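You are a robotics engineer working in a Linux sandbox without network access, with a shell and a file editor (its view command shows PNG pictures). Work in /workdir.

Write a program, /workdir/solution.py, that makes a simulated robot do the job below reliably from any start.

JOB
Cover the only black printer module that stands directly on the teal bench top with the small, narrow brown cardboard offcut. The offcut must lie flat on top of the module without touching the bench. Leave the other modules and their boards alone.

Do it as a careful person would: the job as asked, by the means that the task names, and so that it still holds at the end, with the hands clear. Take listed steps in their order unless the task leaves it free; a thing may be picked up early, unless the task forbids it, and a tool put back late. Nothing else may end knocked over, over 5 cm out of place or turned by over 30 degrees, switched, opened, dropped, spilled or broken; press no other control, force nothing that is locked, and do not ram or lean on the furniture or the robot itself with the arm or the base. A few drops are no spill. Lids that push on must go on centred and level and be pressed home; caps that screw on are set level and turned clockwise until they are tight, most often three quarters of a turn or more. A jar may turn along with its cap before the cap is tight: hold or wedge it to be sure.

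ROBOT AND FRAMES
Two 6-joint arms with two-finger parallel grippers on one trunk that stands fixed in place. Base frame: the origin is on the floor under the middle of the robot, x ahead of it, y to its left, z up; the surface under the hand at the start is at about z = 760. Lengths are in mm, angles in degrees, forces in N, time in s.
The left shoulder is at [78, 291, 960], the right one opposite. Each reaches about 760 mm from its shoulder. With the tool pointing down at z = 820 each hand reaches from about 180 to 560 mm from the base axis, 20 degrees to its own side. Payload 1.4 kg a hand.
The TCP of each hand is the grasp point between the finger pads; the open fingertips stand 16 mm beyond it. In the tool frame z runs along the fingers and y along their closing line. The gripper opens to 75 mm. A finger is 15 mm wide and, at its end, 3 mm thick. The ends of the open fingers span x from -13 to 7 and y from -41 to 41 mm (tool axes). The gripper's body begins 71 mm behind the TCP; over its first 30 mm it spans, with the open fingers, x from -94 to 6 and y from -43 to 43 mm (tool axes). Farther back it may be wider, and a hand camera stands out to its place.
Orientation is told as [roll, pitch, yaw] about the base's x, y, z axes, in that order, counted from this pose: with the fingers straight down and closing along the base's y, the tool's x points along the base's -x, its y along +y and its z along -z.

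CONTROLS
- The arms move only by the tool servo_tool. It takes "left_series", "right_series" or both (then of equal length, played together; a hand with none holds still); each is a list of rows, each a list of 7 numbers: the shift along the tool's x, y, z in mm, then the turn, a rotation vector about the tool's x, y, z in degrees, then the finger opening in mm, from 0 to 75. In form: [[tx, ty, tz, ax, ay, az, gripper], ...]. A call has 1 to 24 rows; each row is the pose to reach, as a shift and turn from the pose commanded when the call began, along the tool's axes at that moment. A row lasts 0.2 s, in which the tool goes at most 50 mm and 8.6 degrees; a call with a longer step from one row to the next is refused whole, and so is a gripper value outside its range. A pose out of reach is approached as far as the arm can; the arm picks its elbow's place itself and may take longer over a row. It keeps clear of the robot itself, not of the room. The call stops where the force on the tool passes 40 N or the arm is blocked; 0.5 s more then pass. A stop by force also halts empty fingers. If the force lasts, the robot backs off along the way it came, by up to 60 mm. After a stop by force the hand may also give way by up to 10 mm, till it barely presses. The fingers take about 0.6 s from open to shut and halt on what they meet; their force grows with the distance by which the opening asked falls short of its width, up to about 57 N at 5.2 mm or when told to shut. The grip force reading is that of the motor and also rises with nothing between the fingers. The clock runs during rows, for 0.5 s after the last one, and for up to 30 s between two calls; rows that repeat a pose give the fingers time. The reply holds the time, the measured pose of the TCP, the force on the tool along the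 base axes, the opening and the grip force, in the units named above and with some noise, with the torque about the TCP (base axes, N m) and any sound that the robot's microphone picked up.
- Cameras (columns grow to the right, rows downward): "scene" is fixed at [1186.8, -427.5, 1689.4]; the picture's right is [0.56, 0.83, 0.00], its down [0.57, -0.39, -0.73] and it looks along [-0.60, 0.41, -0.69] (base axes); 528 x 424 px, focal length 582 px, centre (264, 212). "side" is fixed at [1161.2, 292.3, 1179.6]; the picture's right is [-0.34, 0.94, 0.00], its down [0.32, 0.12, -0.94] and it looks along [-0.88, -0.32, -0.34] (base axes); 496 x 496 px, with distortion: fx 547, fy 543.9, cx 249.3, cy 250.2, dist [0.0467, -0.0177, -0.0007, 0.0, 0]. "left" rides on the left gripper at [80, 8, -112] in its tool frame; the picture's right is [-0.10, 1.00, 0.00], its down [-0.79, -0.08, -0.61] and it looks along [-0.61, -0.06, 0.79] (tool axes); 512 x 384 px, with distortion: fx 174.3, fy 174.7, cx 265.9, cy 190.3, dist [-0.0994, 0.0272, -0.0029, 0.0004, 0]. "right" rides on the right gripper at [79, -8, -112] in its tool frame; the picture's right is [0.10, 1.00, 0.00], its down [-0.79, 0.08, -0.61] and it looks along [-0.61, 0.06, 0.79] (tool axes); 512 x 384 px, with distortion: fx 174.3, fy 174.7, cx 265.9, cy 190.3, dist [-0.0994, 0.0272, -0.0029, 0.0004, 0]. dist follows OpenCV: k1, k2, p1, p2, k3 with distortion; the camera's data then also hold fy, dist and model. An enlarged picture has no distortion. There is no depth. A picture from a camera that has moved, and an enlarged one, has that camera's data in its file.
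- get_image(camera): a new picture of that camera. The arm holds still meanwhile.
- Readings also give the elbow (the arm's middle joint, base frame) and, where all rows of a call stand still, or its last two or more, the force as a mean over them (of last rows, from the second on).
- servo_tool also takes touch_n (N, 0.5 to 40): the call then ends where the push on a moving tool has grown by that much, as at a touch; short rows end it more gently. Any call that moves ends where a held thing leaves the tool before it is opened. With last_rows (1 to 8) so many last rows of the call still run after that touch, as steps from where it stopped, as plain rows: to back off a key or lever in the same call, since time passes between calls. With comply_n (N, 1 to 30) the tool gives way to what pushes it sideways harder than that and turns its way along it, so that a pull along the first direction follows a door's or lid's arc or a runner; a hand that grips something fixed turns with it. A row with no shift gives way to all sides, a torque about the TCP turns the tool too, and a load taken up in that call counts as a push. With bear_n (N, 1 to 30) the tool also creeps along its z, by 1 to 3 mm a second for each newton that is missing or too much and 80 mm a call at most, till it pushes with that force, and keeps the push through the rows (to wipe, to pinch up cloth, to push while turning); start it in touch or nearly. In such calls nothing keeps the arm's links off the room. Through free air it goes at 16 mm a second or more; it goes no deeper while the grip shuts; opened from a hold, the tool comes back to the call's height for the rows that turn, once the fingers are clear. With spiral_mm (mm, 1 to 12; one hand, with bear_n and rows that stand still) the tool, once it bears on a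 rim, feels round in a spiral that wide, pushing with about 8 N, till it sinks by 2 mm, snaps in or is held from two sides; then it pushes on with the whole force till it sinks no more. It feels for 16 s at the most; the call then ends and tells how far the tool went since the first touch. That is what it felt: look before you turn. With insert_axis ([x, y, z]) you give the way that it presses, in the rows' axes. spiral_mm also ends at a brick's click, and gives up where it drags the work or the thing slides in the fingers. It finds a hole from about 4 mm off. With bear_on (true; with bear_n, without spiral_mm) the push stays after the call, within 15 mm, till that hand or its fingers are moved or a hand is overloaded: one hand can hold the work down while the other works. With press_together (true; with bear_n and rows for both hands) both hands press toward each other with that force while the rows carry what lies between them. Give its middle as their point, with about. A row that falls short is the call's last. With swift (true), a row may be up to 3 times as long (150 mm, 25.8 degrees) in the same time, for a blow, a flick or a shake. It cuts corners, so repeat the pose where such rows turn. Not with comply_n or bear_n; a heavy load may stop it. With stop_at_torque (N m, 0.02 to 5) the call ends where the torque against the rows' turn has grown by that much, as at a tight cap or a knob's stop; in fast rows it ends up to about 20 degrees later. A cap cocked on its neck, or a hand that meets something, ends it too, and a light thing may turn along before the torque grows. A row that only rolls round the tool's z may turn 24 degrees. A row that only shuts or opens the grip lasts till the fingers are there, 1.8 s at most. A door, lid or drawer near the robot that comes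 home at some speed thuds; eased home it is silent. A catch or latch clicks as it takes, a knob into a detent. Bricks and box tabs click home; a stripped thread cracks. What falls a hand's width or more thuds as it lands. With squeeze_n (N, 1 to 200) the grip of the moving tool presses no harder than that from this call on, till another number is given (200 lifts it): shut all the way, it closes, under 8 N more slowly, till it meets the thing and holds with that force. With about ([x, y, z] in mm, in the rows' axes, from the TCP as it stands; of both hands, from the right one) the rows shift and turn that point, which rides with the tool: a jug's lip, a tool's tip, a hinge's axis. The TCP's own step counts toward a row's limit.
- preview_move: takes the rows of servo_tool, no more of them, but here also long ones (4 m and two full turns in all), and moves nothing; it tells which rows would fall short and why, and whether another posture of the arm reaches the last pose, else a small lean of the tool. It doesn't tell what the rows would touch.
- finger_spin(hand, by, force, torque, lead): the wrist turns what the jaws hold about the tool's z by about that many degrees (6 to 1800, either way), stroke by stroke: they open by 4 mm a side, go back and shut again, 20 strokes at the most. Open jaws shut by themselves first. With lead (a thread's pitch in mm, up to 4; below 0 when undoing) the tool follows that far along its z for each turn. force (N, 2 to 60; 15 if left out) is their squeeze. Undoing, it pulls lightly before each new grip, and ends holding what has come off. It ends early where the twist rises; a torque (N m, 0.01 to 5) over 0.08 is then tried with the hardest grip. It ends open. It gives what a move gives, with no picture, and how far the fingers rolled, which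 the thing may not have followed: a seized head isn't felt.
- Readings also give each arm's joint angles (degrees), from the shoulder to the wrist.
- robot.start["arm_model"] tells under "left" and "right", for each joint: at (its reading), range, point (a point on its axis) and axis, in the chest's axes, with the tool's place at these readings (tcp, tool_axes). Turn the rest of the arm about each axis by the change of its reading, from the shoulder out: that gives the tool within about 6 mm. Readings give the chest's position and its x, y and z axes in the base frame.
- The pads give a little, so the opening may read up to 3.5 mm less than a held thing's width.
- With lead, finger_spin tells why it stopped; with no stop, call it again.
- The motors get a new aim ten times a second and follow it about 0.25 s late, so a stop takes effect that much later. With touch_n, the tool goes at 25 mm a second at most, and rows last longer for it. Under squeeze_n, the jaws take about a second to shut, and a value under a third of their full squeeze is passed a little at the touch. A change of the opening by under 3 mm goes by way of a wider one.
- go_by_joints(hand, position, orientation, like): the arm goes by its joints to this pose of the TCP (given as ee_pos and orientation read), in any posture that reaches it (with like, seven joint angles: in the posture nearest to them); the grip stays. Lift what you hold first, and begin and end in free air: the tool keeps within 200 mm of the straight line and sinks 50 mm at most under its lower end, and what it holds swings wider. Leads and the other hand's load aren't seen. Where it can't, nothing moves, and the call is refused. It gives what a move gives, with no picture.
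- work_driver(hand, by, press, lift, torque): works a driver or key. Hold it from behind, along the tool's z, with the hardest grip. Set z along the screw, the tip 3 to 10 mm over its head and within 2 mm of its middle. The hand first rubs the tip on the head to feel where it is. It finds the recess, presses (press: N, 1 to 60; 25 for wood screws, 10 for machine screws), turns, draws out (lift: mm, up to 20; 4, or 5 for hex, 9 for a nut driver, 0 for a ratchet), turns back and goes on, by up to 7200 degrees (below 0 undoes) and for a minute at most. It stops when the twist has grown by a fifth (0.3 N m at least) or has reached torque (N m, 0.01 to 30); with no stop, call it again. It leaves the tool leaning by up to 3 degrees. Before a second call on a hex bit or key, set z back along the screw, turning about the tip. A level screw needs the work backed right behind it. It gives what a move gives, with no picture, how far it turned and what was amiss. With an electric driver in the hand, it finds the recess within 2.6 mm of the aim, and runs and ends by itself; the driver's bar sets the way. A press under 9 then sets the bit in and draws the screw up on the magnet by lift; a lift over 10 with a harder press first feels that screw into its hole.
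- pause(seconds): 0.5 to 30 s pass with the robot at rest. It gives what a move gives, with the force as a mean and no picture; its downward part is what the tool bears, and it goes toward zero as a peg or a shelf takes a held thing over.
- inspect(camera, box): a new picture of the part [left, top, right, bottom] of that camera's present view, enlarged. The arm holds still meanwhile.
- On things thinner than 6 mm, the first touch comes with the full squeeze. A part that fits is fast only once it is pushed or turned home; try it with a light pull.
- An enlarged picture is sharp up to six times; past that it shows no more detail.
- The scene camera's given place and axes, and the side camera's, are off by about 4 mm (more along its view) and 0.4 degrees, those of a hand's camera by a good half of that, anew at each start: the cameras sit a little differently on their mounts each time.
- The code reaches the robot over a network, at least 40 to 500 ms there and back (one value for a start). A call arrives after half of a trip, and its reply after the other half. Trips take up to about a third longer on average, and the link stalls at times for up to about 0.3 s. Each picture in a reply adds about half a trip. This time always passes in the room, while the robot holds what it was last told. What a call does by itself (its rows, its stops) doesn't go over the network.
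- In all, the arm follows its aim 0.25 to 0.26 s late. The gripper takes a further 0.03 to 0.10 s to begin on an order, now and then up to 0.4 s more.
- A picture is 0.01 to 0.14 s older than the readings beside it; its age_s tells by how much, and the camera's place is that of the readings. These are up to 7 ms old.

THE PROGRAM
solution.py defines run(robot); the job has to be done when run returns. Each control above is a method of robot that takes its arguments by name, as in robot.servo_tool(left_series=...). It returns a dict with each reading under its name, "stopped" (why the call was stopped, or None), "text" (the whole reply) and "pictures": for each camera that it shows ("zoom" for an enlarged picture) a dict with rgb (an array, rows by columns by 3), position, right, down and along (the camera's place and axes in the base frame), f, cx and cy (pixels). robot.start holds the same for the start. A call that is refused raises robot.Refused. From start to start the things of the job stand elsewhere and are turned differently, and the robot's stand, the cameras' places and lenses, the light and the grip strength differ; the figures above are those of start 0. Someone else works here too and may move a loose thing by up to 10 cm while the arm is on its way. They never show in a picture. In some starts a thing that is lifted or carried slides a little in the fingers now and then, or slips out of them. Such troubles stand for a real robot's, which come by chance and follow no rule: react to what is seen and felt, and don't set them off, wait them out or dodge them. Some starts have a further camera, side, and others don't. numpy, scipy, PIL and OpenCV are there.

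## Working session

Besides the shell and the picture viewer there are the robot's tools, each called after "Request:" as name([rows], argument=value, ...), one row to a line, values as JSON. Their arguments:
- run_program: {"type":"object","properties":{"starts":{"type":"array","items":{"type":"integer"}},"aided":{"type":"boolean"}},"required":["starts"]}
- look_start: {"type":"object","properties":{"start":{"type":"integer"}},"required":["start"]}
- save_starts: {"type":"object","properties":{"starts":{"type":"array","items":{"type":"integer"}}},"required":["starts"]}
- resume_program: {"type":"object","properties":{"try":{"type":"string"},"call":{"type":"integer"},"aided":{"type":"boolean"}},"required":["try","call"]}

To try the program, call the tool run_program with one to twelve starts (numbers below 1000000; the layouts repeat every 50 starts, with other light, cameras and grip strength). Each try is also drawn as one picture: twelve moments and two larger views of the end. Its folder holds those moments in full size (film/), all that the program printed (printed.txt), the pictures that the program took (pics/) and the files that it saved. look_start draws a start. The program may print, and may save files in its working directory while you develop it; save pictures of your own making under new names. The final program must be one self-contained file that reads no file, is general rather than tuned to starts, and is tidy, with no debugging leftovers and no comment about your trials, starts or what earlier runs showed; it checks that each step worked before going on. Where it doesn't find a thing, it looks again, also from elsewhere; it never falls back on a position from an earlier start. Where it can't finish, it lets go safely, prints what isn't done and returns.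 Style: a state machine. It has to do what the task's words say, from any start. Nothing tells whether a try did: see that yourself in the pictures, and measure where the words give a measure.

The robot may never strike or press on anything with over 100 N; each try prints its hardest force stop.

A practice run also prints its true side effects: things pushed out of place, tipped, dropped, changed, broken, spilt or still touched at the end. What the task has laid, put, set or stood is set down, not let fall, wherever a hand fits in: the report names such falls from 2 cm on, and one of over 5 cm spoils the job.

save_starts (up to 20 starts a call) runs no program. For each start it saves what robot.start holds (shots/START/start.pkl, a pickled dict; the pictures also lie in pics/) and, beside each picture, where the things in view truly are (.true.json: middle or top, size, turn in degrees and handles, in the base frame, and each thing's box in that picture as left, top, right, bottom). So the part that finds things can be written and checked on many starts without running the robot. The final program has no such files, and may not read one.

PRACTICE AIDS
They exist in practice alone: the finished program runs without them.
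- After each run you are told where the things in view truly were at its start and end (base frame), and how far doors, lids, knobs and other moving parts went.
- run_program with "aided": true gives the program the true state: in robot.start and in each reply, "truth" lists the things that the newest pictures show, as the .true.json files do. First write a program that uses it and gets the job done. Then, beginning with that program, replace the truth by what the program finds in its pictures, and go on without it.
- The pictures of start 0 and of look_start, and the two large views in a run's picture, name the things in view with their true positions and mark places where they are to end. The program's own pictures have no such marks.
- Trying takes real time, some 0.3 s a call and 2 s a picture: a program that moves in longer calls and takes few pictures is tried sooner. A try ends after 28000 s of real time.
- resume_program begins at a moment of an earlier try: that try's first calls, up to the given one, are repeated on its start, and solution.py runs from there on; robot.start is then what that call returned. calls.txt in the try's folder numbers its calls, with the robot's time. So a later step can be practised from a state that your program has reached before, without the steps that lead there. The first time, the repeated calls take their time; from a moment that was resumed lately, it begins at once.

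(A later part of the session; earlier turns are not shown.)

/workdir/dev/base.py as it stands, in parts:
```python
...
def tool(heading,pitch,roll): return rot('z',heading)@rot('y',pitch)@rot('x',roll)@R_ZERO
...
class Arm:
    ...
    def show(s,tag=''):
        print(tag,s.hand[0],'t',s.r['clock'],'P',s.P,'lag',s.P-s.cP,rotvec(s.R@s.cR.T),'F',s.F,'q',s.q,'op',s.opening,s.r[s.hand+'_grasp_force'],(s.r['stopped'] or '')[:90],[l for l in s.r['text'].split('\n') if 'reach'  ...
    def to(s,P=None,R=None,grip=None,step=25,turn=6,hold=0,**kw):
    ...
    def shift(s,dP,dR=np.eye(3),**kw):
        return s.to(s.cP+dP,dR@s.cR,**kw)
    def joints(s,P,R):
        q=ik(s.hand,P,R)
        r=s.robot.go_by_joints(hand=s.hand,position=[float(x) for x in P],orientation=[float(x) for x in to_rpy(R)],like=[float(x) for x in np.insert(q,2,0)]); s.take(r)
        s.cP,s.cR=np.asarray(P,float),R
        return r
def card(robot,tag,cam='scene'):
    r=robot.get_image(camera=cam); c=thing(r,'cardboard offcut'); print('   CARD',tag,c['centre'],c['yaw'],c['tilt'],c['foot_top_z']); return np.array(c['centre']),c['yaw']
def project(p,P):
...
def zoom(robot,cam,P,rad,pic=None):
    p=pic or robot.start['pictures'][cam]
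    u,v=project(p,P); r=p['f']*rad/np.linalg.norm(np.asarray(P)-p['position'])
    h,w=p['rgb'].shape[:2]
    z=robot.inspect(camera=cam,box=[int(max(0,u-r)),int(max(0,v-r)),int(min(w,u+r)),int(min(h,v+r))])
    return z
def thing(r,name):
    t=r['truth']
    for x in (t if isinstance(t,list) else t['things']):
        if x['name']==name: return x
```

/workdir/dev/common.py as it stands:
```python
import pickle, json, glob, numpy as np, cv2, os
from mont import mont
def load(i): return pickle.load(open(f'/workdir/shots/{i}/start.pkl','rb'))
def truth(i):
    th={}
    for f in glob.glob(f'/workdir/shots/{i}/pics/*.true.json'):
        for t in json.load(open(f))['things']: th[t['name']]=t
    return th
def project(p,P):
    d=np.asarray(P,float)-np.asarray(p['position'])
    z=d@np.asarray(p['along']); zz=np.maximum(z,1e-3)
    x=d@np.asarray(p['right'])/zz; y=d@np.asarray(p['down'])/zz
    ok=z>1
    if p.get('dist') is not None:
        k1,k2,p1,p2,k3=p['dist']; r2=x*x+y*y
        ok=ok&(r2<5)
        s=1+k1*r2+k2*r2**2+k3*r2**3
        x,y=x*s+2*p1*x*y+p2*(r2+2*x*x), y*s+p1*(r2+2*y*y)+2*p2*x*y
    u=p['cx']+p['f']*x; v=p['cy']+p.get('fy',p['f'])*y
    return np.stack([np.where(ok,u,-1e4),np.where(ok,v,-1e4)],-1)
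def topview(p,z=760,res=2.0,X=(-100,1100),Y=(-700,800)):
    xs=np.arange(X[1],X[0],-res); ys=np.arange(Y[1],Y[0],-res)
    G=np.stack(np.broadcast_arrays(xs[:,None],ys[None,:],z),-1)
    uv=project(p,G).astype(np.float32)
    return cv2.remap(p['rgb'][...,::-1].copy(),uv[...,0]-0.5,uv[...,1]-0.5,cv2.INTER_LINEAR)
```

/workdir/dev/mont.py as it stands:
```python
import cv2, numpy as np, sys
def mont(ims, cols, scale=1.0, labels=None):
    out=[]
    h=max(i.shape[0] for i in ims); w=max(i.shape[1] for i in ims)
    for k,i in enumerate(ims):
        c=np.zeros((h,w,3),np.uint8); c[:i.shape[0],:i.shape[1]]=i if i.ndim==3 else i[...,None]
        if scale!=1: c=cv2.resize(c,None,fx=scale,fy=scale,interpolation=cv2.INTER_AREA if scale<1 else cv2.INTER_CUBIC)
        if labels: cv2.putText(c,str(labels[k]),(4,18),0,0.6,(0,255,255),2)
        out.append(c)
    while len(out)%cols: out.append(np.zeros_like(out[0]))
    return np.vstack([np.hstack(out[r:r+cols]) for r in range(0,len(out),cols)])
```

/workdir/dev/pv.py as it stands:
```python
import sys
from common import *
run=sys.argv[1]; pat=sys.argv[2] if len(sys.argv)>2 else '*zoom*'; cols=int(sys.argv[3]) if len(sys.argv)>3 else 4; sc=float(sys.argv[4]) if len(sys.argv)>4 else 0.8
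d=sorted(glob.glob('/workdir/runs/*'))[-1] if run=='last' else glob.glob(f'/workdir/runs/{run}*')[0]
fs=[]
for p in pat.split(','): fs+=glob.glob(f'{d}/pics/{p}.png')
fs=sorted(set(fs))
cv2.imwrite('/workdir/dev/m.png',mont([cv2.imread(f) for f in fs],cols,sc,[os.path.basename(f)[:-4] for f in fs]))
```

View /workdir/dev/m.png

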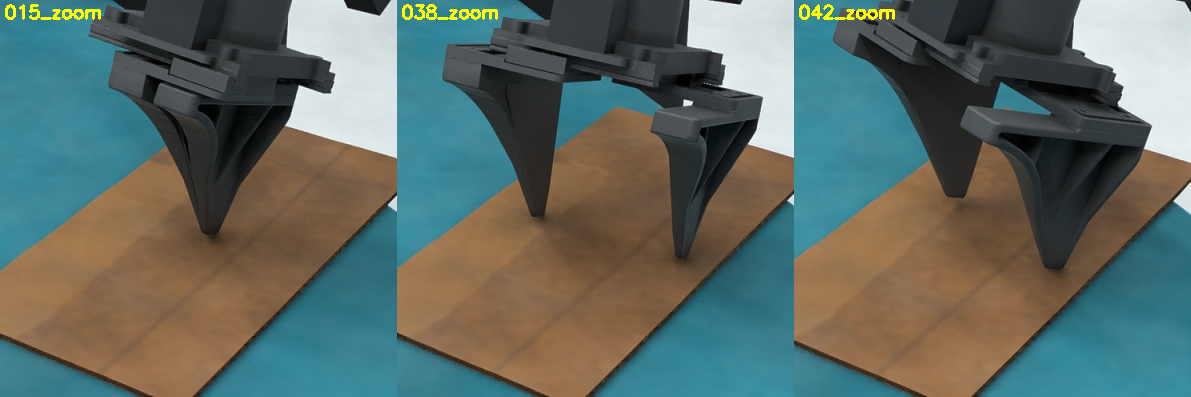

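```bash
cd /workdir/dev; cat > e3.py <<'E'
def run(robot):
    L=Arm(robot,'left'); Rr=Arm(robot,'right')
    Rr.to([250,-330,1020],tool(0,90,0))
    c,y=card(robot,'start')
    def axes(y):
        u=np.array([np.cos(np.radians(y)),np.sin(np.radians(y)),0]); return u,np.array([-u[1],u[0],0])
    def down(P,R,grip,zs):
        P=np.array(P)-16*R[:,2]
        L.to(grip=grip,hold=3)
        L.joints([P[0],P[1],830],R); L.show('above')
        for z in zs:
            L.to([P[0],P[1],z],step=8); L.show(f'z{z}')
    u,v=axes(y)
    R=Rot.from_rotvec(np.cross([0,0,1],v)*10,degrees=True).as_matrix()@tool(-25,70,0)
    down(c-90*v,R,0,[785,770])
    zoom(robot,'scene',L.P,80)
    for k in range(3):
        L.shift(25*v,step=8); L.show('push'); card(robot,'push')
    zoom(robot,'scene',L.P,80)
    L.shift([0,0,60]); L.show('up')
    c,y=card(robot,'up'); u,v=axes(y)
    down(c-90*v+100*u,R,0,[785])
    for k in range(3):
        L.shift(30*v,step=6,bear_n=1.5); L.show('push bear'); card(robot,'push')
    zoom(robot,'scene',L.P,80)
    L.shift([0,0,60]); L.show('up')
    c,y=card(robot,'up'); u,v=axes(y)
    down(c-160*u,tool(-25,85,0),0,[785,775])
    for k in range(3):
        L.shift(25*u,step=8); L.show('push'); card(robot,'push')
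    zoom(robot,'scene',L.P,80)
    L.shift([0,0,60]); L.show('up')
    c,y=card(robot,'up'); u,v=axes(y)
    down(c+160*u,tool(-15,55,0),0,[785,765])
    for k in range(3):
        L.shift(-25*u,step=8); L.show('pull'); card(robot,'push')
    zoom(robot,'side',L.P,80)
    L.shift([0,0,60]); L.show('up')
    c,y=card(robot,'up')
E
cat base.py e3.py > ../solution.py
```

```text
(no output)
```

Request:
run_program(starts=[0], aided=true)

```text
start 0: the program ran to its end; ended at 52 s after 54 calls; force stops 0; side effects: none; picture: runs/007_start0/film.png
truly, at the start (base frame, mm): cardboard offcut middle [470.0, 135.0, 761.0], turned -15.0 degrees; printer module middle [593.0, -142.0, 776.0], turned 162.0 degrees; screwdriver cord middle [332.0, -456.0, 766.0]
truly, at the end (base frame, mm): cardboard offcut middle [440.0, 131.0, 761.0], turned -9.0 degrees; printer module middle [593.0, -142.0, 776.0], turned 162.0 degrees; screwdriver cord middle [332.0, -456.0, 766.0]; supply switch middle [148.0, -584.0, 819.0], turned to 11.0 degrees (shut -11.0, open 11.0); screwdriver speed dial middle [171.0, -624.0, 824.0], turned to 50.0 degrees (shut -50.0, open 50.0); screwdriver power supply middle [163.0, -615.0, 787.0], turned -135.0 degrees; screw jar lid middle [14.0, -601.0, 814.0], turned -135.0 degrees; screw jar middle [14.0, -601.0, 789.0], turned -135.0 degrees
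truly, parts that move: supply switch turns from -11 (shut) to 11 (open) degrees: 11 at the start, 11 to 11 on the way, 11 at the end; screwdriver speed dial turns from -50 (shut) to 50 (open) degrees: 50 at the start, 50 to 50 on the way, 50 at the end
.0]
above l t 30.5 P [308.8 149.4 829.1] lag [ 2.1 -1.2 -0.9] [0.  0.5 0.1] F [ 4.5 -2.  -0.9] q [ 30.5  18.6 118.3  38.5  90.3   5.6] op 0.1 39.4  []
z785 l t 32.3 P [308.4 149.  788.2] lag [ 1.7 -1.6  3.2] [-0.4 -0.2  0.1] F [1.  0.9 1.3] q [ 30.6  23.6 122.6  28.4  90.3   5.7] op 0.1 38.4  []
z775 l t 33.4 P [308.4 148.8 778.3] lag [ 1.7 -1.8  3.3] [-0.4 -0.1  0.1] F [-0.8  0.5  1.4] q [ 30.6  25.3 123.1  26.3  90.3   5.7] op 0.1 38.8  []
push l t 34.8 P [330.1 144.8 776.5] lag [-1.3 -1.9  1.5] [-0.3 -0.2 -0. ] F [-3.9  0.7  0.5] q [ 29.4  28.9 117.5  28.3  90.3   4.4] op 0.1 38.9  []
   CARD push [466.0, 125.0, 761.0] -9.0 0 [760.0, 763.0]
push l t 36.4 P [335.1 147.3 775.4] lag [-21.    4.5   0.4] [ 1.4  3.9 -0.2] F [-6.5  1.8  1. ] q [ 28.3  33.1 111.5  34.5  89.6   3.2] op 0.1 38.6  []
   CARD push [467.0, 125.0, 761.0] -9.0 0 [760.0, 763.0]
push l t 38.0 P [338.4 149.7 774.5] lag [-42.4  10.8  -0.5] [ 2.8  8.5 -0.2] F [-10.2   1.7   1.9] q [ 27.4  37.4 105.3  41.2  88.8   2.2] op 0.1 39.0  []
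   CARD push [468.0, 125.0, 761.0] -10.0 0 [760.0, 763.0]
up l t 39.7 P [375.  137.4 828.1] lag [-5.8 -1.5 -6.9] [ 0.1  1.3 -0. ] F [ 0.1  0.1 -3.1] q [26.9 31.5 99.3 45.4 89.6  1.9] op 0.1 39.3  []
   CARD up [481.0, 122.0, 761.0] -10.0 0 [760.0, 763.0]
above l t 42.7 P [627.1  94.9 829.6] lag [-2.6 -1.7 -0.4] [-0.  -0.1 -0.4] F [-13.2   3.1  -0.5] q [20.4 61.3 50.5 33.2 92.8  4. ] op 0.1 38.7  []
z785 l t 44.5 P [631.2  94.  795.1] lag [ 1.5 -2.6 10.1] [-0.3 -0.8 -0.3] F [1.1 0.  1.8] q [20.3 64.1 53.4 26.8 92.9  4.1] op 0.1 39.1  []
z765 l t 45.8 P [632.3  93.5 787.8] lag [ 2.6 -3.1 22.8] [-0.3 -0.9 -0.3] F [ 0.4 -0.2  6.3] q [20.3 64.8 53.7 25.6 92.9  4.1] op 0.1 38.8  []
pull l t 47.2 P [628.3  92.4 789.6] lag [23.2 -8.5 24.6] [-2.2 -5.6 -0.3] F [ 8.3 -3.   2.1] q [20.6 59.3 66.5 13.2 93.   4.4] op 0.1 39.0  []
   CARD push [481.0, 122.0, 761.0] -10.0 0 [760.0, 763.0]
pull l t 48.8 P [608.8  96.9 789.7] lag [28.3 -8.4 24.7] [-2.7 -6.6 -0. ] F [ 7.9 -2.7  0.9] q [20.8 54.1 77.4  6.5 93.2  4.9] op 0.1 39.4  []
   CARD push [481.0, 122.0, 761.0] -10.0 0 [760.0, 763.0]
pull l t 50.4 P [585.5 101.9 789.6] lag [29.7 -7.7 24.6] [-2.7 -6.6  0.3] F [ 6.8 -2.4  2.3] q [21.3 49.3 86.7  1.9 93.6  5.4] op 0.1 38.7  []
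   CARD push [459.0, 127.0, 761.0] -10.0 0 [760.0, 763.0]
up l t 52.0 P [551.3 113.9 813.9] lag [ -4.5   4.3 -11.1] [0.3 1.2 0. ] F [ 5.5 -1.6 -3.7] q [21.4 43.9 86.2 16.3 93.6  5.4] op 0.1 38.6  []
   CARD up [440.0, 131.0, 761.0] -9.0 0 [760.0, 763.0]
```

```bash
cd /workdir; head -30 $(ls -d runs/*|tail -1)/printed.txt; cd dev; python3 pv.py last '*zoom*' 3 0.7
```

```text
   CARD start [470.0, 135.0, 761.0] -15.0 0 [760.0, 763.0]
above l t 5.9 P [441.9  56.5 828.3] lag [-0.5  3.6 -1.7] [0.2 0.1 0.5] F [ 1.8 -1.5 -0.4] q [29.1 35.7 93.6 28.2 82.7  7.8] op 0.1 39.6  []
z785 l t 7.7 P [446.3  53.1 791.9] lag [3.9 0.2 6.9] [-0.2 -0.8  0.5] F [-0.8  0.   1.9] q [29.2 40.  96.1 20.5 82.8  7.8] op 0.1 38.7  []
z770 l t 8.7 P [446.5  52.8 785.7] lag [ 4.1 -0.1 15.7] [-0.2 -0.9  0.5] F [-0.1  0.7  6.6] q [29.2 40.7 96.4 19.4 82.7  7.8] op 0.1 39.7  []
push l t 10.3 P [448.4  58.4 785.2] lag [ -0.5 -18.6  15.2] [-3.7 -0.1 -1.1] F [ 1.5 -3.6  5.3] q [27.1 40.5 97.6 17.8 78.2  5.8] op 0.1 38.7  []
   CARD push [455.0, 77.0, 761.0] -18.0 0 [760.0, 763.0]
push l t 12.0 P [456.1  75.9 785.1] lag [  0.7 -25.3  15.1] [-5.4 -0.3 -1.7] F [ 1.9 -5.   3.6] q [23.9 40.1 98.7 16.8 75.3  2.9] op 0.1 38.7  []
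   CARD push [456.0, 79.0, 761.0] -18.0 0 [760.0, 763.0]
push l t 13.6 P [465.8 100.3 784.5] lag [  4.  -25.   14.5] [-5.4 -0.9 -1.5] F [ 3.2 -5.4  3.5] q [20.5 39.9 99.3 16.7 74.1 -0.4] op 0.1 39.2  []
   CARD push [457.0, 83.0, 761.0] -18.0 0 [760.0, 763.0]
up l t 15.2 P [457.3 123.1 822.8] lag [-4.5 -2.2 -7.2] [-0.5  1.1 -0.2] F [ 1.4 -1.3 -3.8] q [19.6 34.5 97.  28.2 77.9 -1.5] op 0.1 38.7  []
   CARD up [457.0, 84.0, 761.0] -18.0 0 [760.0, 763.0]
above l t 18.3 P [517.9 -26.6 829.8] lag [-2.1  1.1 -0.2] [-0.1  0.2 -0.2] F [-11.7   7.4  -1.3] q [32.7 63.8 42.3 51.  83.5 10.6] op 0.1 38.7  []
z785 l t 20.1 P [521.9 -30.3 793.9] lag [ 1.9 -2.6  8.9] [-0.6 -0.6 -0.3] F [0.3 0.  1.3] q [32.8 65.9 46.7 43.6 83.5 10.7] op 0.1 39.3  []
push bear l t 21.8 P [528.8 -14.2 785.3] lag [ -0.5 -15.1   0.3] [-1.7  0.1 -0.6] F [ 2.6 -4.   3.3] q [30.6 65.9 48.7 41.9 81.3  8.8] op 0.1 39.1  []
   CARD push [458.0, 85.0, 761.0] -18.0 0 [760.0, 763.0]
push bear l t 23.6 P [534.8  -3.8 783.8] lag [ -3.7 -33.2  -1.2] [-4.5  0.8 -1.8] F [ 1.6 -6.3  4. ] q [28.4 65.4 50.5 40.1 77.4  6.7] op 0.1 38.8  []
   CARD push [461.0, 91.0, 761.0] -16.0 0 [760.0, 763.0]
push bear l t 25.6 P [547.2  19.4 783.3] lag [ -0.6 -38.5  -1.7] [-5.5  0.3 -2.1] F [ 4.5 -6.9  3.1] q [25.4 64.9 52.  39.  75.5  4. ] op 0.1 39.0  []
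   CARD push [468.0, 108.0, 761.0] -13.0 0 [760.0, 763.0]
up l t 27.2 P [547.5  48.1 810.7] lag [ -0.3  -9.8 -34.3] [-0.1  1.6 -0.1] F [-1.7  0.  -3.1] q [24.  63.  47.9 48.5 79.8  2.8] op 0.1 38.8  []
   CARD up [466.0, 125.0, 761.0] -9.0 0 [760.0, 763.0]
above l t 30.5 P [308.8 149.4 829.1] lag [ 2.1 -1.2 -0.9] [0.  0.5 0.1] F [ 4.5 -2.  -0.9] q [ 30.5  18.6 118.3  38.5  90.3   5.6] op 0.1 39.4  []
z785 l t 32.3 P [308.4 149.  788.2] lag [ 1.7 -1.6  3.2] [-0.4 -0.2  0.1] F [1.  0.9 1.3] q [ 30.6  23.6 122.6  28.4  90.3   5.7] op 0.1 38.4  []
z775 l t 33.4 P [308.4 148.8 778.3] lag [ 1.7 -1.8  3.3] [-0.4 -0.1  0.1] F [-0.8  0.5  1.4] q [ 30.6  25.3 123.1  26.3  90.3   5.7] op 0.1 38.8  []
push l t 34.8 P [330.1 144.8 776.5] lag [-1.3 -1.9  1.5] [-0.3 -0.2 -0. ] F [-3.9  0.7  0.5] q [ 29.4  28.9 117.5  28.3  90.3   4.4] op 0.1 38.9  []
   CARD push [466.0, 125.0, 761.0] -9.0 0 [760.0, 763.0]
push l t 36.4 P [335.1 147.3 775.4] lag [-21.    4.5   0.4] [ 1.4  3.9 -0.2] F [-6.5  1.8  1. ] q [ 28.3  33.1 111.5  34.5  89.6   3.2] op 0.1 38.6  []
   CARD push [467.0, 125.0, 761.0] -9.0 0 [760.0, 763.0]
push l t 38.0 P [338.4 149.7 774.5] lag [-42.4  10.8  -0.5] [ 2.8  8.5 -0.2] F [-10.2   1.7   1.9] q [ 27.4  37.4 105.3  41.2  88.8   2.2] op 0.1 39.0  []
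```

View /workdir/dev/m.png

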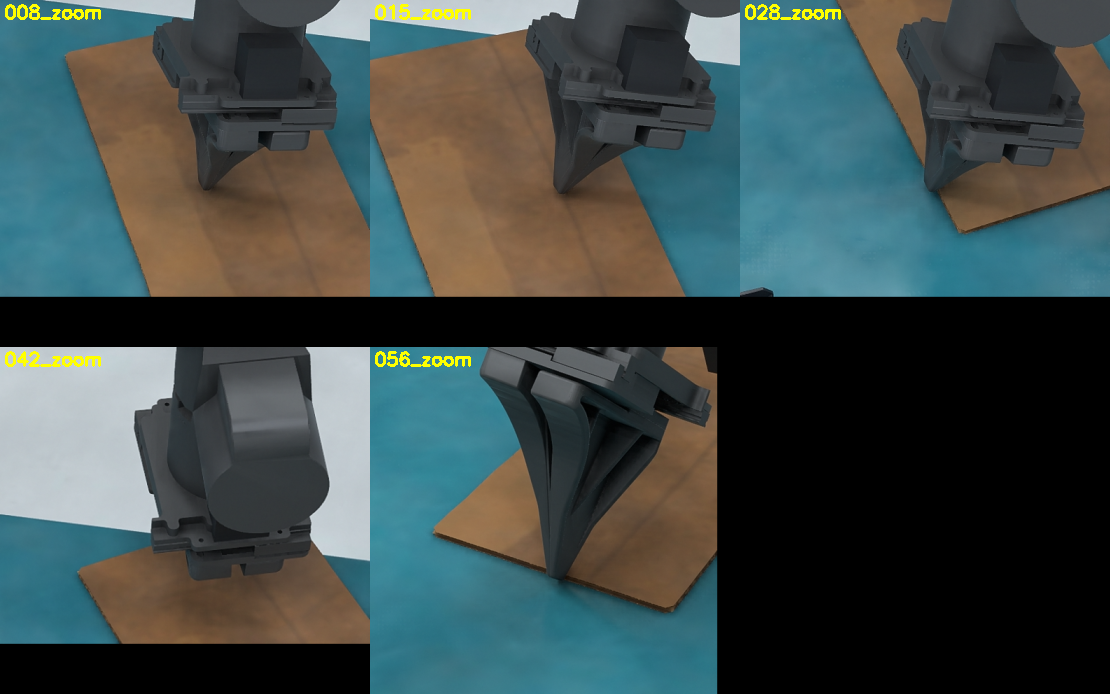

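```bash
cd /workdir/dev; head -12 ../runs/007_start0/calls.txt; ls ../runs/007_start0/film;  cat > e4.py <<'E'
def run(robot):
    L=Arm(robot,'left'); Rr=Arm(robot,'right')
    Rr.to([250,-330,1020],tool(0,90,0))
    c,y=card(robot,'start')
    u=np.array([np.cos(np.radians(y)),np.sin(np.radians(y)),0]); v=np.array([-u[1],u[0],0])
    R=Rot.from_rotvec(np.cross([0,0,1],v)*10,degrees=True).as_matrix()@tool(-25,70,0)
    P=c-90*v-16*R[:,2]
    L.to(grip=0,hold=3); card(robot,'shut')
    for z in [950,900,860,830,800]:
        L.to([P[0],P[1],z],R); L.show(); card(robot,z); print('   module',thing(robot.get_image(camera='scene'),'printer module')['centre'])
E
cat base.py e4.py > ../solution.py
```

```text
1 2.7 s servo_tool
2 2.8 s get_image
3 4.7 s servo_tool
4 5.9 s go_by_joints
5 7.7 s servo_tool
6 8.7 s servo_tool
7 8.8 s inspect
8 10.3 s servo_tool
9 10.5 s get_image
10 12.0 s servo_tool
11 12.1 s get_image
12 13.6 s servo_tool
00_0s.png
01_9s.png
02_12s.png
03_15s.png
04_22s.png
05_26s.png
06_33s.png
07_37s.png
08_40s.png
09_47s.png
10_51s.png
11_52s.png
```

Request:
run_program(starts=[0], aided=true)

```text
start 0: the program ran to its end; ended at 14 s after 19 calls; force stops 0; side effects: none; picture: runs/008_start0/film.png
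truly, at the start (base frame, mm): cardboard offcut middle [470.0, 135.0, 761.0], turned -15.0 degrees; printer module middle [593.0, -142.0, 776.0], turned 162.0 degrees; screwdriver cord middle [332.0, -456.0, 766.0]
truly, at the end (base frame, mm): cardboard offcut middle [544.0, 120.0, 761.0], turned -15.0 degrees; printer module middle [593.0, -142.0, 776.0], turned 162.0 degrees; screwdriver cord middle [332.0, -456.0, 766.0]; supply switch middle [148.0, -584.0, 819.0], turned to 11.0 degrees (shut -11.0, open 11.0); screwdriver speed dial middle [171.0, -624.0, 824.0], turned to 50.0 degrees (shut -50.0, open 50.0); screwdriver power supply middle [163.0, -615.0, 787.0], turned -135.0 degrees; screw jar lid middle [14.0, -601.0, 814.0], turned -135.0 degrees; screw jar middle [14.0, -601.0, 789.0], turned -135.0 degrees
truly, parts that move: supply switch turns from -11 (shut) to 11 (open) degrees: 11 at the start, 11 to 11 on the way, 11 at the end; screwdriver speed dial turns from -50 (shut) to 50 (open) degrees: 50 at the start, 50 to 50 on the way, 50 at the end
   CARD start [470.0, 135.0, 761.0] -15.0 0 [760.0, 763.0]
   CARD shut [470.0, 135.0, 761.0] -15.0 0 [760.0, 763.0]
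 l t 7.3 P [441.   56.5 951.9] lag [-1.4  3.6  1.9] [0.1 0.1 0.4] F [-6.   2.9 -1.5] q [29.1 29.  75.2 53.2 82.6  7.7] op 0.1 39.6  []
   CARD 950 [470.0, 135.0, 761.0] -15.0 0 [760.0, 763.0]
   module [593.0, -142.0, 776.0]
 l t 9.0 P [444.9  54.5 906.7] lag [2.5 1.6 6.7] [-0.3 -0.6  0.4] F [ 3.  -2.3  2.3] q [29.1 30.3 83.8 42.6 82.7  7.8] op 0.1 39.1  []
   CARD 900 [470.0, 135.0, 761.0] -15.0 0 [760.0, 763.0]
   module [593.0, -142.0, 776.0]
 l t 10.4 P [445.   53.1 866.5] lag [2.6 0.2 6.5] [-0.3 -0.7  0.3] F [ 3.4 -2.3  2. ] q [29.3 32.7 89.4 34.5 82.7  7.8] op 0.1 39.0  []
   CARD 860 [470.0, 135.0, 761.0] -15.0 0 [760.0, 763.0]
   module [593.0, -142.0, 776.0]
 l t 11.8 P [444.9  53.  836.3] lag [2.5 0.1 6.3] [-0.2 -0.7  0.4] F [-0.8  0.5  2.2] q [29.3 35.1 92.9 28.6 82.7  7.8] op 0.1 39.1  []
   CARD 830 [470.0, 135.0, 761.0] -15.0 0 [760.0, 763.0]
   module [593.0, -142.0, 776.0]
 l t 13.3 P [445.2  52.8 805.6] lag [ 2.8 -0.1  5.6] [-0.2 -0.8  0.3] F [0.3 0.8 3. ] q [29.3 38.3 95.3 23.  82.7  7.8] op 0.1 38.7  []
   CARD 800 [493.0, 130.0, 762.0] -15.0 0 [760.0, 763.0]
   module [593.0, -142.0, 776.0]
```

```bash
cd /workdir/dev
cat > col.py <<'E'
from common import *
np.set_printoptions(precision=2,suppress=True,linewidth=200)
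rows={}
for i in range(30):
    s=load(i); t=truth(i); c=t['cardboard offcut']; a=np.radians(c['yaw']); u=np.array([np.cos(a),np.sin(a),0]); v=np.array([-u[1],u[0],0])
    G=np.array([np.array(c['centre'])+x*u+y*v for x in np.linspace(-100,100,15) for y in np.linspace(-35,35,6)])
    m=np.array(t['printer module']['centre'],float); m[2]=760
    B=np.array([m+r*np.array([np.cos(a),np.sin(a),0]) for r in (110,140) for a in np.linspace(0,6.28,40)])
    for cam,p in s['pictures'].items():
        out=[]
        for P in (G,B):
            uv=project(p,P).astype(int); h,w=p['rgb'].shape[:2]; ok=(uv[:,0]>=0)&(uv[:,0]<w)&(uv[:,1]>=0)&(uv[:,1]<h)
            px=p['rgb'][uv[ok,1],uv[ok,0]].astype(float)
            hsv=cv2.cvtColor((px[None]/255).astype(np.float32),cv2.COLOR_RGB2HSV)[0] if len(px) else np.zeros((0,3))
            k=(hsv[:,1]>.2)&(hsv[:,2]>.15)&((hsv[:,0]<70) if P is G else (hsv[:,0]>120))
            out.append(np.percentile(hsv[k],[3,50,97],axis=0).T.ravel() if k.sum()>25 else np.full(9,np.nan))
        rows.setdefault(cam,[]).append(np.concatenate(out))
for cam,r in rows.items():
    r=np.array(r); print(cam); print(' min',np.nanmin(r,0)); print(' med',np.nanmedian(r,0)); print(' max',np.nanmax(r,0))
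E
python3 col.py; python3 -c "
from common import *
cv2.imwrite('m.png',mont([cv2.imread(f'../shots/{i}/pics/000_scene.png') for i in range(20,30)],5,0.7,list(range(20,30))))"
```

```text
scene
 min [ 18.92  22.33  26.79   0.27   0.33   0.38   0.29   0.32   0.36 184.49 186.   187.37   0.22   0.37   0.55   0.28   0.37   0.48]
 med [ 25.71  27.39  30.     0.41   0.46   0.49   0.5    0.57   0.63 190.14 191.46 193.64   0.37   0.56   0.65   0.48   0.59   0.65]
 max [ 28.18  29.53  33.3    0.48   0.52   0.56   0.67   0.73   0.79 198.27 200.26 206.52   0.55   0.64   0.7    0.6    0.77   0.88]
right
 min [ 21.75  24.54  26.92   0.25   0.35   0.39   0.22   0.43   0.47 180.   185.71 188.71   0.21   0.38   0.53   0.15   0.53   0.61]
 med [ 25.46  27.04  30.28   0.37   0.47   0.5    0.46   0.55   0.6  190.1  191.84 198.8    0.25   0.47   0.6    0.17   0.59   0.72]
 max [ 29.78  31.64  36.71   0.47   0.53   0.55   0.8    0.9    0.96 195.31 197.59 210.     0.39   0.56   0.67   0.4    0.91   1.  ]
left
 min [ 21.26  23.53  25.54   0.24   0.29   0.33   0.24   0.46   0.5  174.76 181.15 183.17   0.21   0.39   0.53   0.15   0.45   0.49]
 med [ 24.29  26.22  29.04   0.32   0.39   0.41   0.46   0.55   0.59 190.04 191.68 195.     0.36   0.53   0.63   0.39   0.55   0.6 ]
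 max [ 27.86  28.68  32.87   0.44   0.49   0.51   0.73   0.82   0.88 195.28 196.51 211.04   0.52   0.63   0.7    0.57   0.69   0.76]
side
 min [ 21.89  24.    27.41   0.23   0.27   0.32   0.42   0.45   0.5  180.   183.45 185.59   0.24   0.45   0.55   0.22   0.44   0.48]
 med [ 25.64  27.4   29.66   0.41   0.46   0.49   0.53   0.59   0.64 190.32 191.58 194.14   0.42   0.54   0.61   0.4    0.6    0.64]
 max [ 30.43  32.55  35.6    0.5    0.53   0.56   0.67   0.76   0.83 193.11 194.33 200.74   0.57   0.63   0.8    0.72   0.8    0.91]
```

View /workdir/dev/m.png

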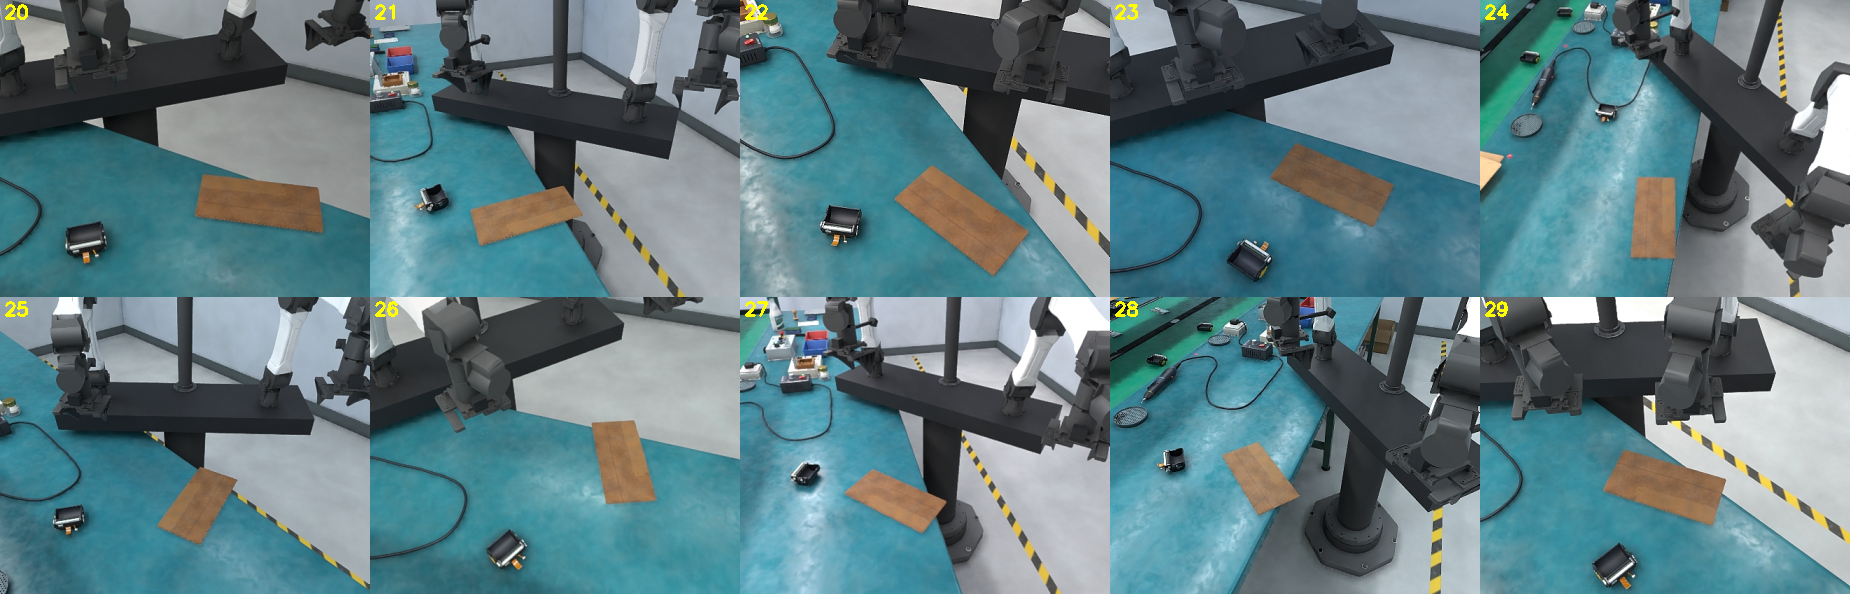

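```bash
cd /workdir/dev; cat > e5.py <<'E'
def run(robot):
    L=Arm(robot,'left'); Rr=Arm(robot,'right'); D={'start':robot.start}
    c=np.array(thing(robot.start,'cardboard offcut')['centre']); m=np.array(thing(robot.start,'printer module')['centre'])
    R=tool(38,56,0); P=np.array([260,-290,1180])+112*R[:,2]-80*R[:,0]
    Rr.joints(P,R); Rr.show()
    L.joints([280,480,1050],tool(30,90,0)); L.show()
    for cam in robot.start['pictures']:
        if cam=='left': continue
        r=robot.get_image(camera=cam); D[cam]=r; p=r['pictures'][cam]
        D[cam+'_card']=zoom(robot,cam,c,170,p); D[cam+'_module']=zoom(robot,cam,m,110,p)
    h=np.degrees(np.arctan2(c[1]-300,c[0]-60)); e=np.array([np.cos(np.radians(h)),np.sin(np.radians(h)),0])
    L.joints(c+[0,0,170]+20*e,tool(h,55,0)); L.show()
    D['left1']=robot.get_image(camera='left')
    L.joints([560,260,900],tool(-35,8,90)); L.show()
    D['left2']=robot.get_image(camera='left')
    L.joints([560,260,900],tool(-35,8,-90)); L.show()
    D['left3']=robot.get_image(camera='left')
    pickle.dump(D,open('data.pkl','wb'))
E
cat base.py e5.py > ../solution.py
```

```text
(no output)
```

Request:
run_program(starts=[1,2,5,7,11,12,18,19,24,28], aided=true)

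```text
start 1: the program crashed; ended at 1 s after 2 calls; force stops 0; side effects: none; picture: runs/009_start1/film.png
truly, at the start (base frame, mm): cardboard offcut middle [620.0, 172.0, 761.0], turned 110.0 degrees; printer module middle [581.0, -198.0, 776.0], turned -82.0 degrees; small module board middle [591.0, -197.0, 761.0], turned -82.0 degrees; screwdriver cord middle [402.0, -456.0, 766.0]
truly, at the end (base frame, mm): cardboard offcut middle [620.0, 172.0, 761.0], turned 110.0 degrees; printer module middle [581.0, -198.0, 776.0], turned -82.0 degrees; small module board middle [591.0, -197.0, 761.0], turned -82.0 degrees; screwdriver cord middle [402.0, -456.0, 766.0]
 r t 1.1 P [ 362.3 -210.8 1137. ] lag [ 0.7 -0.2  5.1] [ 0.2 -1.1 -0.3] F [-0.6  1.1  0.4] q [ 12.   -2.5  73.4  76.6  76.  -21.7] op 75.1 0.0  []
Traceback (most recent call last):
  File "solution.py", line 82, in run
    L.joints([280,480,1050],tool(30,90,0)); L.show()
    ~~~~~~~~^^^^^^^^^^^^^^^^^^^^^^^^^^^^^^
  File "solution.py", line 53, in joints
    r=s.robot.go_by_joints(hand=s.hand,position=[float(x) for x in P],orientation=[float(x) for x in to_rpy(R)],like=[float(x) for x in np.insert(q,2,0)]); s.take(r)
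Refused: it found no way there; nothing moved

start 2: the program crashed; ended at 2 s after 2 calls; force stops 0; side effects: none; picture: runs/009_start2/film.png
truly, at the start (base frame, mm): cardboard offcut middle [409.0, 1.0, 761.0], turned 110.0 degrees; printer module middle [472.0, -221.0, 776.0], turned -89.0 degrees; small module board middle [483.0, -221.0, 761.0], turned -89.0 degrees; screwdriver cord middle [332.0, -527.0, 766.0]
truly, at the end (base frame, mm): cardboard offcut middle [409.0, 1.0, 761.0], turned 110.0 degrees; printer module middle [472.0, -221.0, 776.0], turned -89.0 degrees; small module board middle [483.0, -221.0, 761.0], turned -89.0 degrees
 r t 1.2 P [ 361.9 -211.8 1129.3] lag [ 0.3 -1.2 -2.6] [-0.2  0.6 -0.6] F [-3.9 -0.3 -4.6] q [ 11.8  -1.9  74.1  77.1  76.1 -21.6] op 75.0 0.1  []
Traceback (most recent call last):
  File "solution.py", line 82, in run
    L.joints([280,480,1050],tool(30,90,0)); L.show()
    ~~~~~~~~^^^^^^^^^^^^^^^^^^^^^^^^^^^^^^
  File "solution.py", line 53, in joints
    r=s.robot.go_by_joints(hand=s.hand,position=[float(x) for x in P],orientation=[float(x) for x in to_rpy(R)],like=[float(x) for x in np.insert(q,2,0)]); s.take(r)
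Refused: it found no way there; nothing moved

start 5: the program crashed; ended at 1 s after 2 calls; force stops 0; side effects: none; picture: runs/009_start5/film.png
truly, at the start (base frame, mm): cardboard offcut middle [476.0, 105.0, 761.0], turned -177.0 degrees; printer module middle [637.0, -253.0, 776.0], turned -146.0 degrees; screwdriver cord middle [332.0, -527.0, 766.0]
truly, at the end (base frame, mm): cardboard offcut middle [476.0, 105.0, 761.0], turned -177.0 degrees; printer module middle [637.0, -253.0, 776.0], turned -146.0 degrees
 r t 1.1 P [ 361.2 -210.1 1133. ] lag [-0.4  0.5  1.1] [-0.  -0.4 -0.3] F [-1.4  2.2 -0.7] q [ 12.2  -2.4  74.   76.7  76.2 -21.7] op 74.9 0.0  []
Traceback (most recent call last):
  File "solution.py", line 82, in run
    L.joints([280,480,1050],tool(30,90,0)); L.show()
    ~~~~~~~~^^^^^^^^^^^^^^^^^^^^^^^^^^^^^^
  File "solution.py", line 53, in joints
    r=s.robot.go_by_joints(hand=s.hand,position=[float(x) for x in P],orientation=[float(x) for x in to_rpy(R)],like=[float(x) for x in np.insert(q,2,0)]); s.take(r)
Refused: it found no way there; nothing moved

start 7: the program crashed; ended at 2 s after 2 calls; force stops 0; side effects: none; picture: runs/009_start7/film.png
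truly, at the start (base frame, mm): cardboard offcut middle [696.0, 142.0, 761.0], turned -172.0 degrees; printer module middle [749.0, -178.0, 776.0], turned -106.0 degrees; screwdriver cord middle [438.0, -491.0, 766.0]
truly, at the end (base frame, mm): cardboard offcut middle [696.0, 142.0, 761.0], turned -172.0 degrees; printer module middle [749.0, -178.0, 776.0], turned -106.0 degrees
 r t 1.2 P [ 360.7 -211.1 1129.5] lag [-0.9 -0.5 -2.4] [-0.2  0.5 -0.1] F [-3.2  0.2 -5.7] q [ 12.   -2.   74.1  77.2  75.9 -21.9] op 75.1 0.1  []
Traceback (most recent call last):
  File "solution.py", line 82, in run
    L.joints([280,480,1050],tool(30,90,0)); L.show()
    ~~~~~~~~^^^^^^^^^^^^^^^^^^^^^^^^^^^^^^
  File "solution.py", line 53, in joints
    r=s.robot.go_by_joints(hand=s.hand,position=[float(x) for x in P],orientation=[float(x) for x in to_rpy(R)],like=[float(x) for x in np.insert(q,2,0)]); s.take(r)
Refused: it found no way there; nothing moved

start 11: the program crashed; ended at 1 s after 2 calls; force stops 0; side effects: none; picture: runs/009_start11/film.png
truly, at the start (base frame, mm): cardboard offcut middle [494.0, 110.0, 761.0], turned -30.0 degrees; printer module middle [536.0, -202.0, 776.0], turned -147.0 degrees; screwdriver cord middle [402.0, -456.0, 766.0]
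truly, at the end (base frame, mm): cardboard offcut middle [494.0, 110.0, 761.0], turned -30.0 degrees; printer module middle [536.0, -202.0, 776.0], turned -147.0 degrees; screwdriver cord middle [402.0, -456.0, 766.0]
 r t 1.1 P [ 362.6 -210.7 1133.9] lag [ 1.  -0.1  2. ] [ 0.3 -0.5 -0.2] F [-4.1  0.6 -6.3] q [ 11.8  -2.2  73.6  76.7  75.6 -21.9] op 75.0 0.0  []
Traceback (most recent call last):
  File "solution.py", line 82, in run
    L.joints([280,480,1050],tool(30,90,0)); L.show()
    ~~~~~~~~^^^^^^^^^^^^^^^^^^^^^^^^^^^^^^
  File "solution.py", line 53, in joints
    r=s.robot.go_by_joints(hand=s.hand,position=[float(x) for x in P],orientation=[float(x) for x in to_rpy(R)],like=[float(x) for x in np.insert(q,2,0)]); s.take(r)
Refused: it found no way there; nothing moved

start 12: the program crashed; ended at 2 s after 2 calls; force stops 0; side effects: none; picture: runs/009_start12/film.png
truly, at the start (base frame, mm): cardboard offcut middle [692.0, 214.0, 761.0], turned 35.0 degrees; printer module middle [725.0, -255.0, 776.0], turned -146.0 degrees; screwdriver cord middle [438.0, -491.0, 766.0]
truly, at the end (base frame, mm): cardboard offcut middle [692.0, 214.0, 761.0], turned 35.0 degrees; printer module middle [725.0, -255.0, 776.0], turned -146.0 degrees
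 r t 1.3 P [ 364.3 -210.1 1135.4] lag [2.7 0.5 3.5] [ 0.3 -1.5 -0.4] F [-4.2  1.8 -4.8] q [ 12.   -2.7  74.1  75.7  75.9 -21.7] op 75.0 0.1  []
Traceback (most recent call last):
  File "solution.py", line 82, in run
    L.joints([280,480,1050],tool(30,90,0)); L.show()
    ~~~~~~~~^^^^^^^^^^^^^^^^^^^^^^^^^^^^^^
  File "solution.py", line 53, in joints
    r=s.robot.go_by_joints(hand=s.hand,position=[float(x) for x in P],orientation=[float(x) for x in to_rpy(R)],like=[float(x) for x in np.insert(q,2,0)]); s.take(r)
Refused: it found no way there; nothing moved

start 18: the program crashed; ended at 2 s after 2 calls; force stops 0; side effects: none; picture: runs/009_start18/film.png
truly, at the start (base frame, mm): cardboard offcut middle [630.0, 87.0, 761.0], turned -153.0 degrees; printer module middle [624.0, -191.0, 776.0], turned 179.0 degrees; screwdriver cord middle [367.0, -491.0, 766.0]
truly, at the end (base frame, mm): cardboard offcut middle [630.0, 87.0, 761.0], turned -153.0 degrees; printer module middle [624.0, -191.0, 776.0], turned 179.0 degrees
 r t 1.1 P [ 361.2 -209.5 1137.3] lag [-0.4  1.1  5.4] [ 0.3 -1.4 -0.1] F [-2.2 -0.3 -0.9] q [ 12.2  -2.9  73.7  76.4  75.9 -21.8] op 75.2 0.0  []
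Traceback (most recent call last):
  File "solution.py", line 82, in run
    L.joints([280,480,1050],tool(30,90,0)); L.show()
    ~~~~~~~~^^^^^^^^^^^^^^^^^^^^^^^^^^^^^^
  File "solution.py", line 53, in joints
    r=s.robot.go_by_joints(hand=s.hand,position=[float(x) for x in P],orientation=[float(x) for x in to_rpy(R)],like=[float(x) for x in np.insert(q,2,0)]); s.take(r)
Refused: it found no way there; nothing moved

start 19: the program crashed; ended at 1 s after 2 calls; force stops 0; side effects: none; picture: runs/009_start19/film.png
truly, at the start (base frame, mm): cardboard offcut middle [620.0, 241.0, 761.0], turned -47.0 degrees; printer module middle [521.0, -194.0, 776.0], turned 141.0 degrees; screwdriver cord middle [402.0, -456.0, 766.0]
truly, at the end (base frame, mm): cardboard offcut middle [620.0, 241.0, 761.0], turned -47.0 degrees; printer module middle [521.0, -194.0, 776.0], turned 141.0 degrees; small module board middle [514.0, -202.0, 761.0], turned 141.0 degrees
 r t 1.2 P [ 362.3 -210.9 1134.7] lag [ 0.7 -0.3  2.8] [ 0.1 -1.1 -0.4] F [-3.2  0.3 -4.9] q [ 12.1  -2.7  74.   76.3  76.1 -21.7] op 74.9 0.0  []
Traceback (most recent call last):
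  File "solution.py", line 82, in run
    L.joints([280,480,1050],tool(30,90,0)); L.show()
    ~~~~~~~~^^^^^^^^^^^^^^^^^^^^^^^^^^^^^^
  File "solution.py", line 53, in joints
    r=s.robot.go_by_joints(hand=s.hand,position=[float(x) for x in P],orientation=[float(x) for x in to_rpy(R)],like=[float(x) for x in np.insert(q,2,0)]); s.take(r)
Refused: it found no way there; nothing moved

start 24: the program crashed; ended at 1 s after 2 calls; force stops 0; side effects: none; picture: runs/009_start24/film.png
truly, at the start (base frame, mm): cardboard offcut middle [524.0, 224.0, 761.0], turned -124.0 degrees; printer module middle [464.0, -225.0, 776.0], turned -46.0 degrees; small module board middle [472.0, -218.0, 761.0], turned -46.0 degrees; screwdriver cord middle [332.0, -456.0, 766.0]
truly, at the end (base frame, mm): cardboard offcut middle [524.0, 224.0, 761.0], turned -124.0 degrees; printer module middle [464.0, -225.0, 776.0], turned -46.0 degrees; small module board middle [472.0, -218.0, 761.0], turned -46.0 degrees
 r t 1.1 P [ 362.  -210.5 1129.8] lag [ 0.4  0.1 -2.1] [-0.3  0.1 -0.4] F [-3.2  0.2 -3.6] q [ 12.2  -2.1  74.3  76.6  76.4 -21.6] op 75.0 0.0  []
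Traceback (most recent call last):
  File "solution.py", line 82, in run
    L.joints([280,480,1050],tool(30,90,0)); L.show()
    ~~~~~~~~^^^^^^^^^^^^^^^^^^^^^^^^^^^^^^
  File "solution.py", line 53, in joints
    r=s.robot.go_by_joints(hand=s.hand,position=[float(x) for x in P],orientation=[float(x) for x in to_rpy(R)],like=[float(x) for x in np.insert(q,2,0)]); s.take(r)
Refused: it found no way there; nothing moved

start 28: the program crashed; ended at 2 s after 2 calls; force stops 0; side effects: none; picture: runs/009_start28/film.png
truly, at the start (base frame, mm): cardboard offcut middle [493.0, 107.0, 761.0], turned -84.0 degrees; printer module middle [716.0, -39.0, 776.0], turned -96.0 degrees
truly, at the end (base frame, mm): cardboard offcut middle [493.0, 107.0, 761.0], turned -84.0 degrees; printer module middle [716.0, -39.0, 776.0], turned -96.0 degrees; screwdriver cord middle [402.0, -456.0, 766.0]
 r t 1.4 P [ 362.  -210.6 1128.4] lag [ 0.4  0.  -3.5] [-0.1  0.7 -0.3] F [-2.4  0.7 -6.1] q [ 12.   -1.8  74.2  76.9  76.  -21.7] op 75.0 0.1  []
Traceback (most recent call last):
  File "solution.py", line 82, in run
    L.joints([280,480,1050],tool(30,90,0)); L.show()
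    ~~~~~~~~^^^^^^^^^^^^^^^^^^^^^^^^^^^^^^
  File "solution.py", line 53, in joints
    r=s.robot.go_by_joints(hand=s.hand,position=[float(x) for x in P],orientation=[float(x) for x in to_rpy(R)],like=[float(x) for x in np.insert(q,2,0)]); s.take(r)
Refused: it found no way there; nothing moved
```

```bash
cd /workdir/dev; ls ../runs ../runs/010*; python3 -c "
from common import *
ims=[];lab=[]
for f in sorted(glob.glob('../runs/*/data.pkl')):
    D=pickle.load(open(f,'rb')); ims.append(D['right']['pictures']['right']['rgb'][...,::-1]); lab.append(f.split('/')[2])
for k in ['right_card','right_module','left1','left2','left3']:
    ims.append(list(D[k]['pictures'].values())[0]['rgb'][...,::-1]); lab.append(k)
cv2.imwrite('m.png',mont(ims,5,0.75,lab))"
```

```text
../runs:
003_start0
004_start0
005_start0
006_start0
007_start0
008_start0
009_start1
009_start11
009_start12
009_start18
009_start19
009_start2
009_start24
009_start28
009_start5
009_start7ls: cannot access '../runs/010*': No such file or directory
Traceback (most recent call last):
  File "<string>", line 7, in <module>
    ims.append(list(D[k]['pictures'].values())[0]['rgb'][...,::-1]); lab.append(k)
                    ^
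NameError: name 'D' is not defined
```

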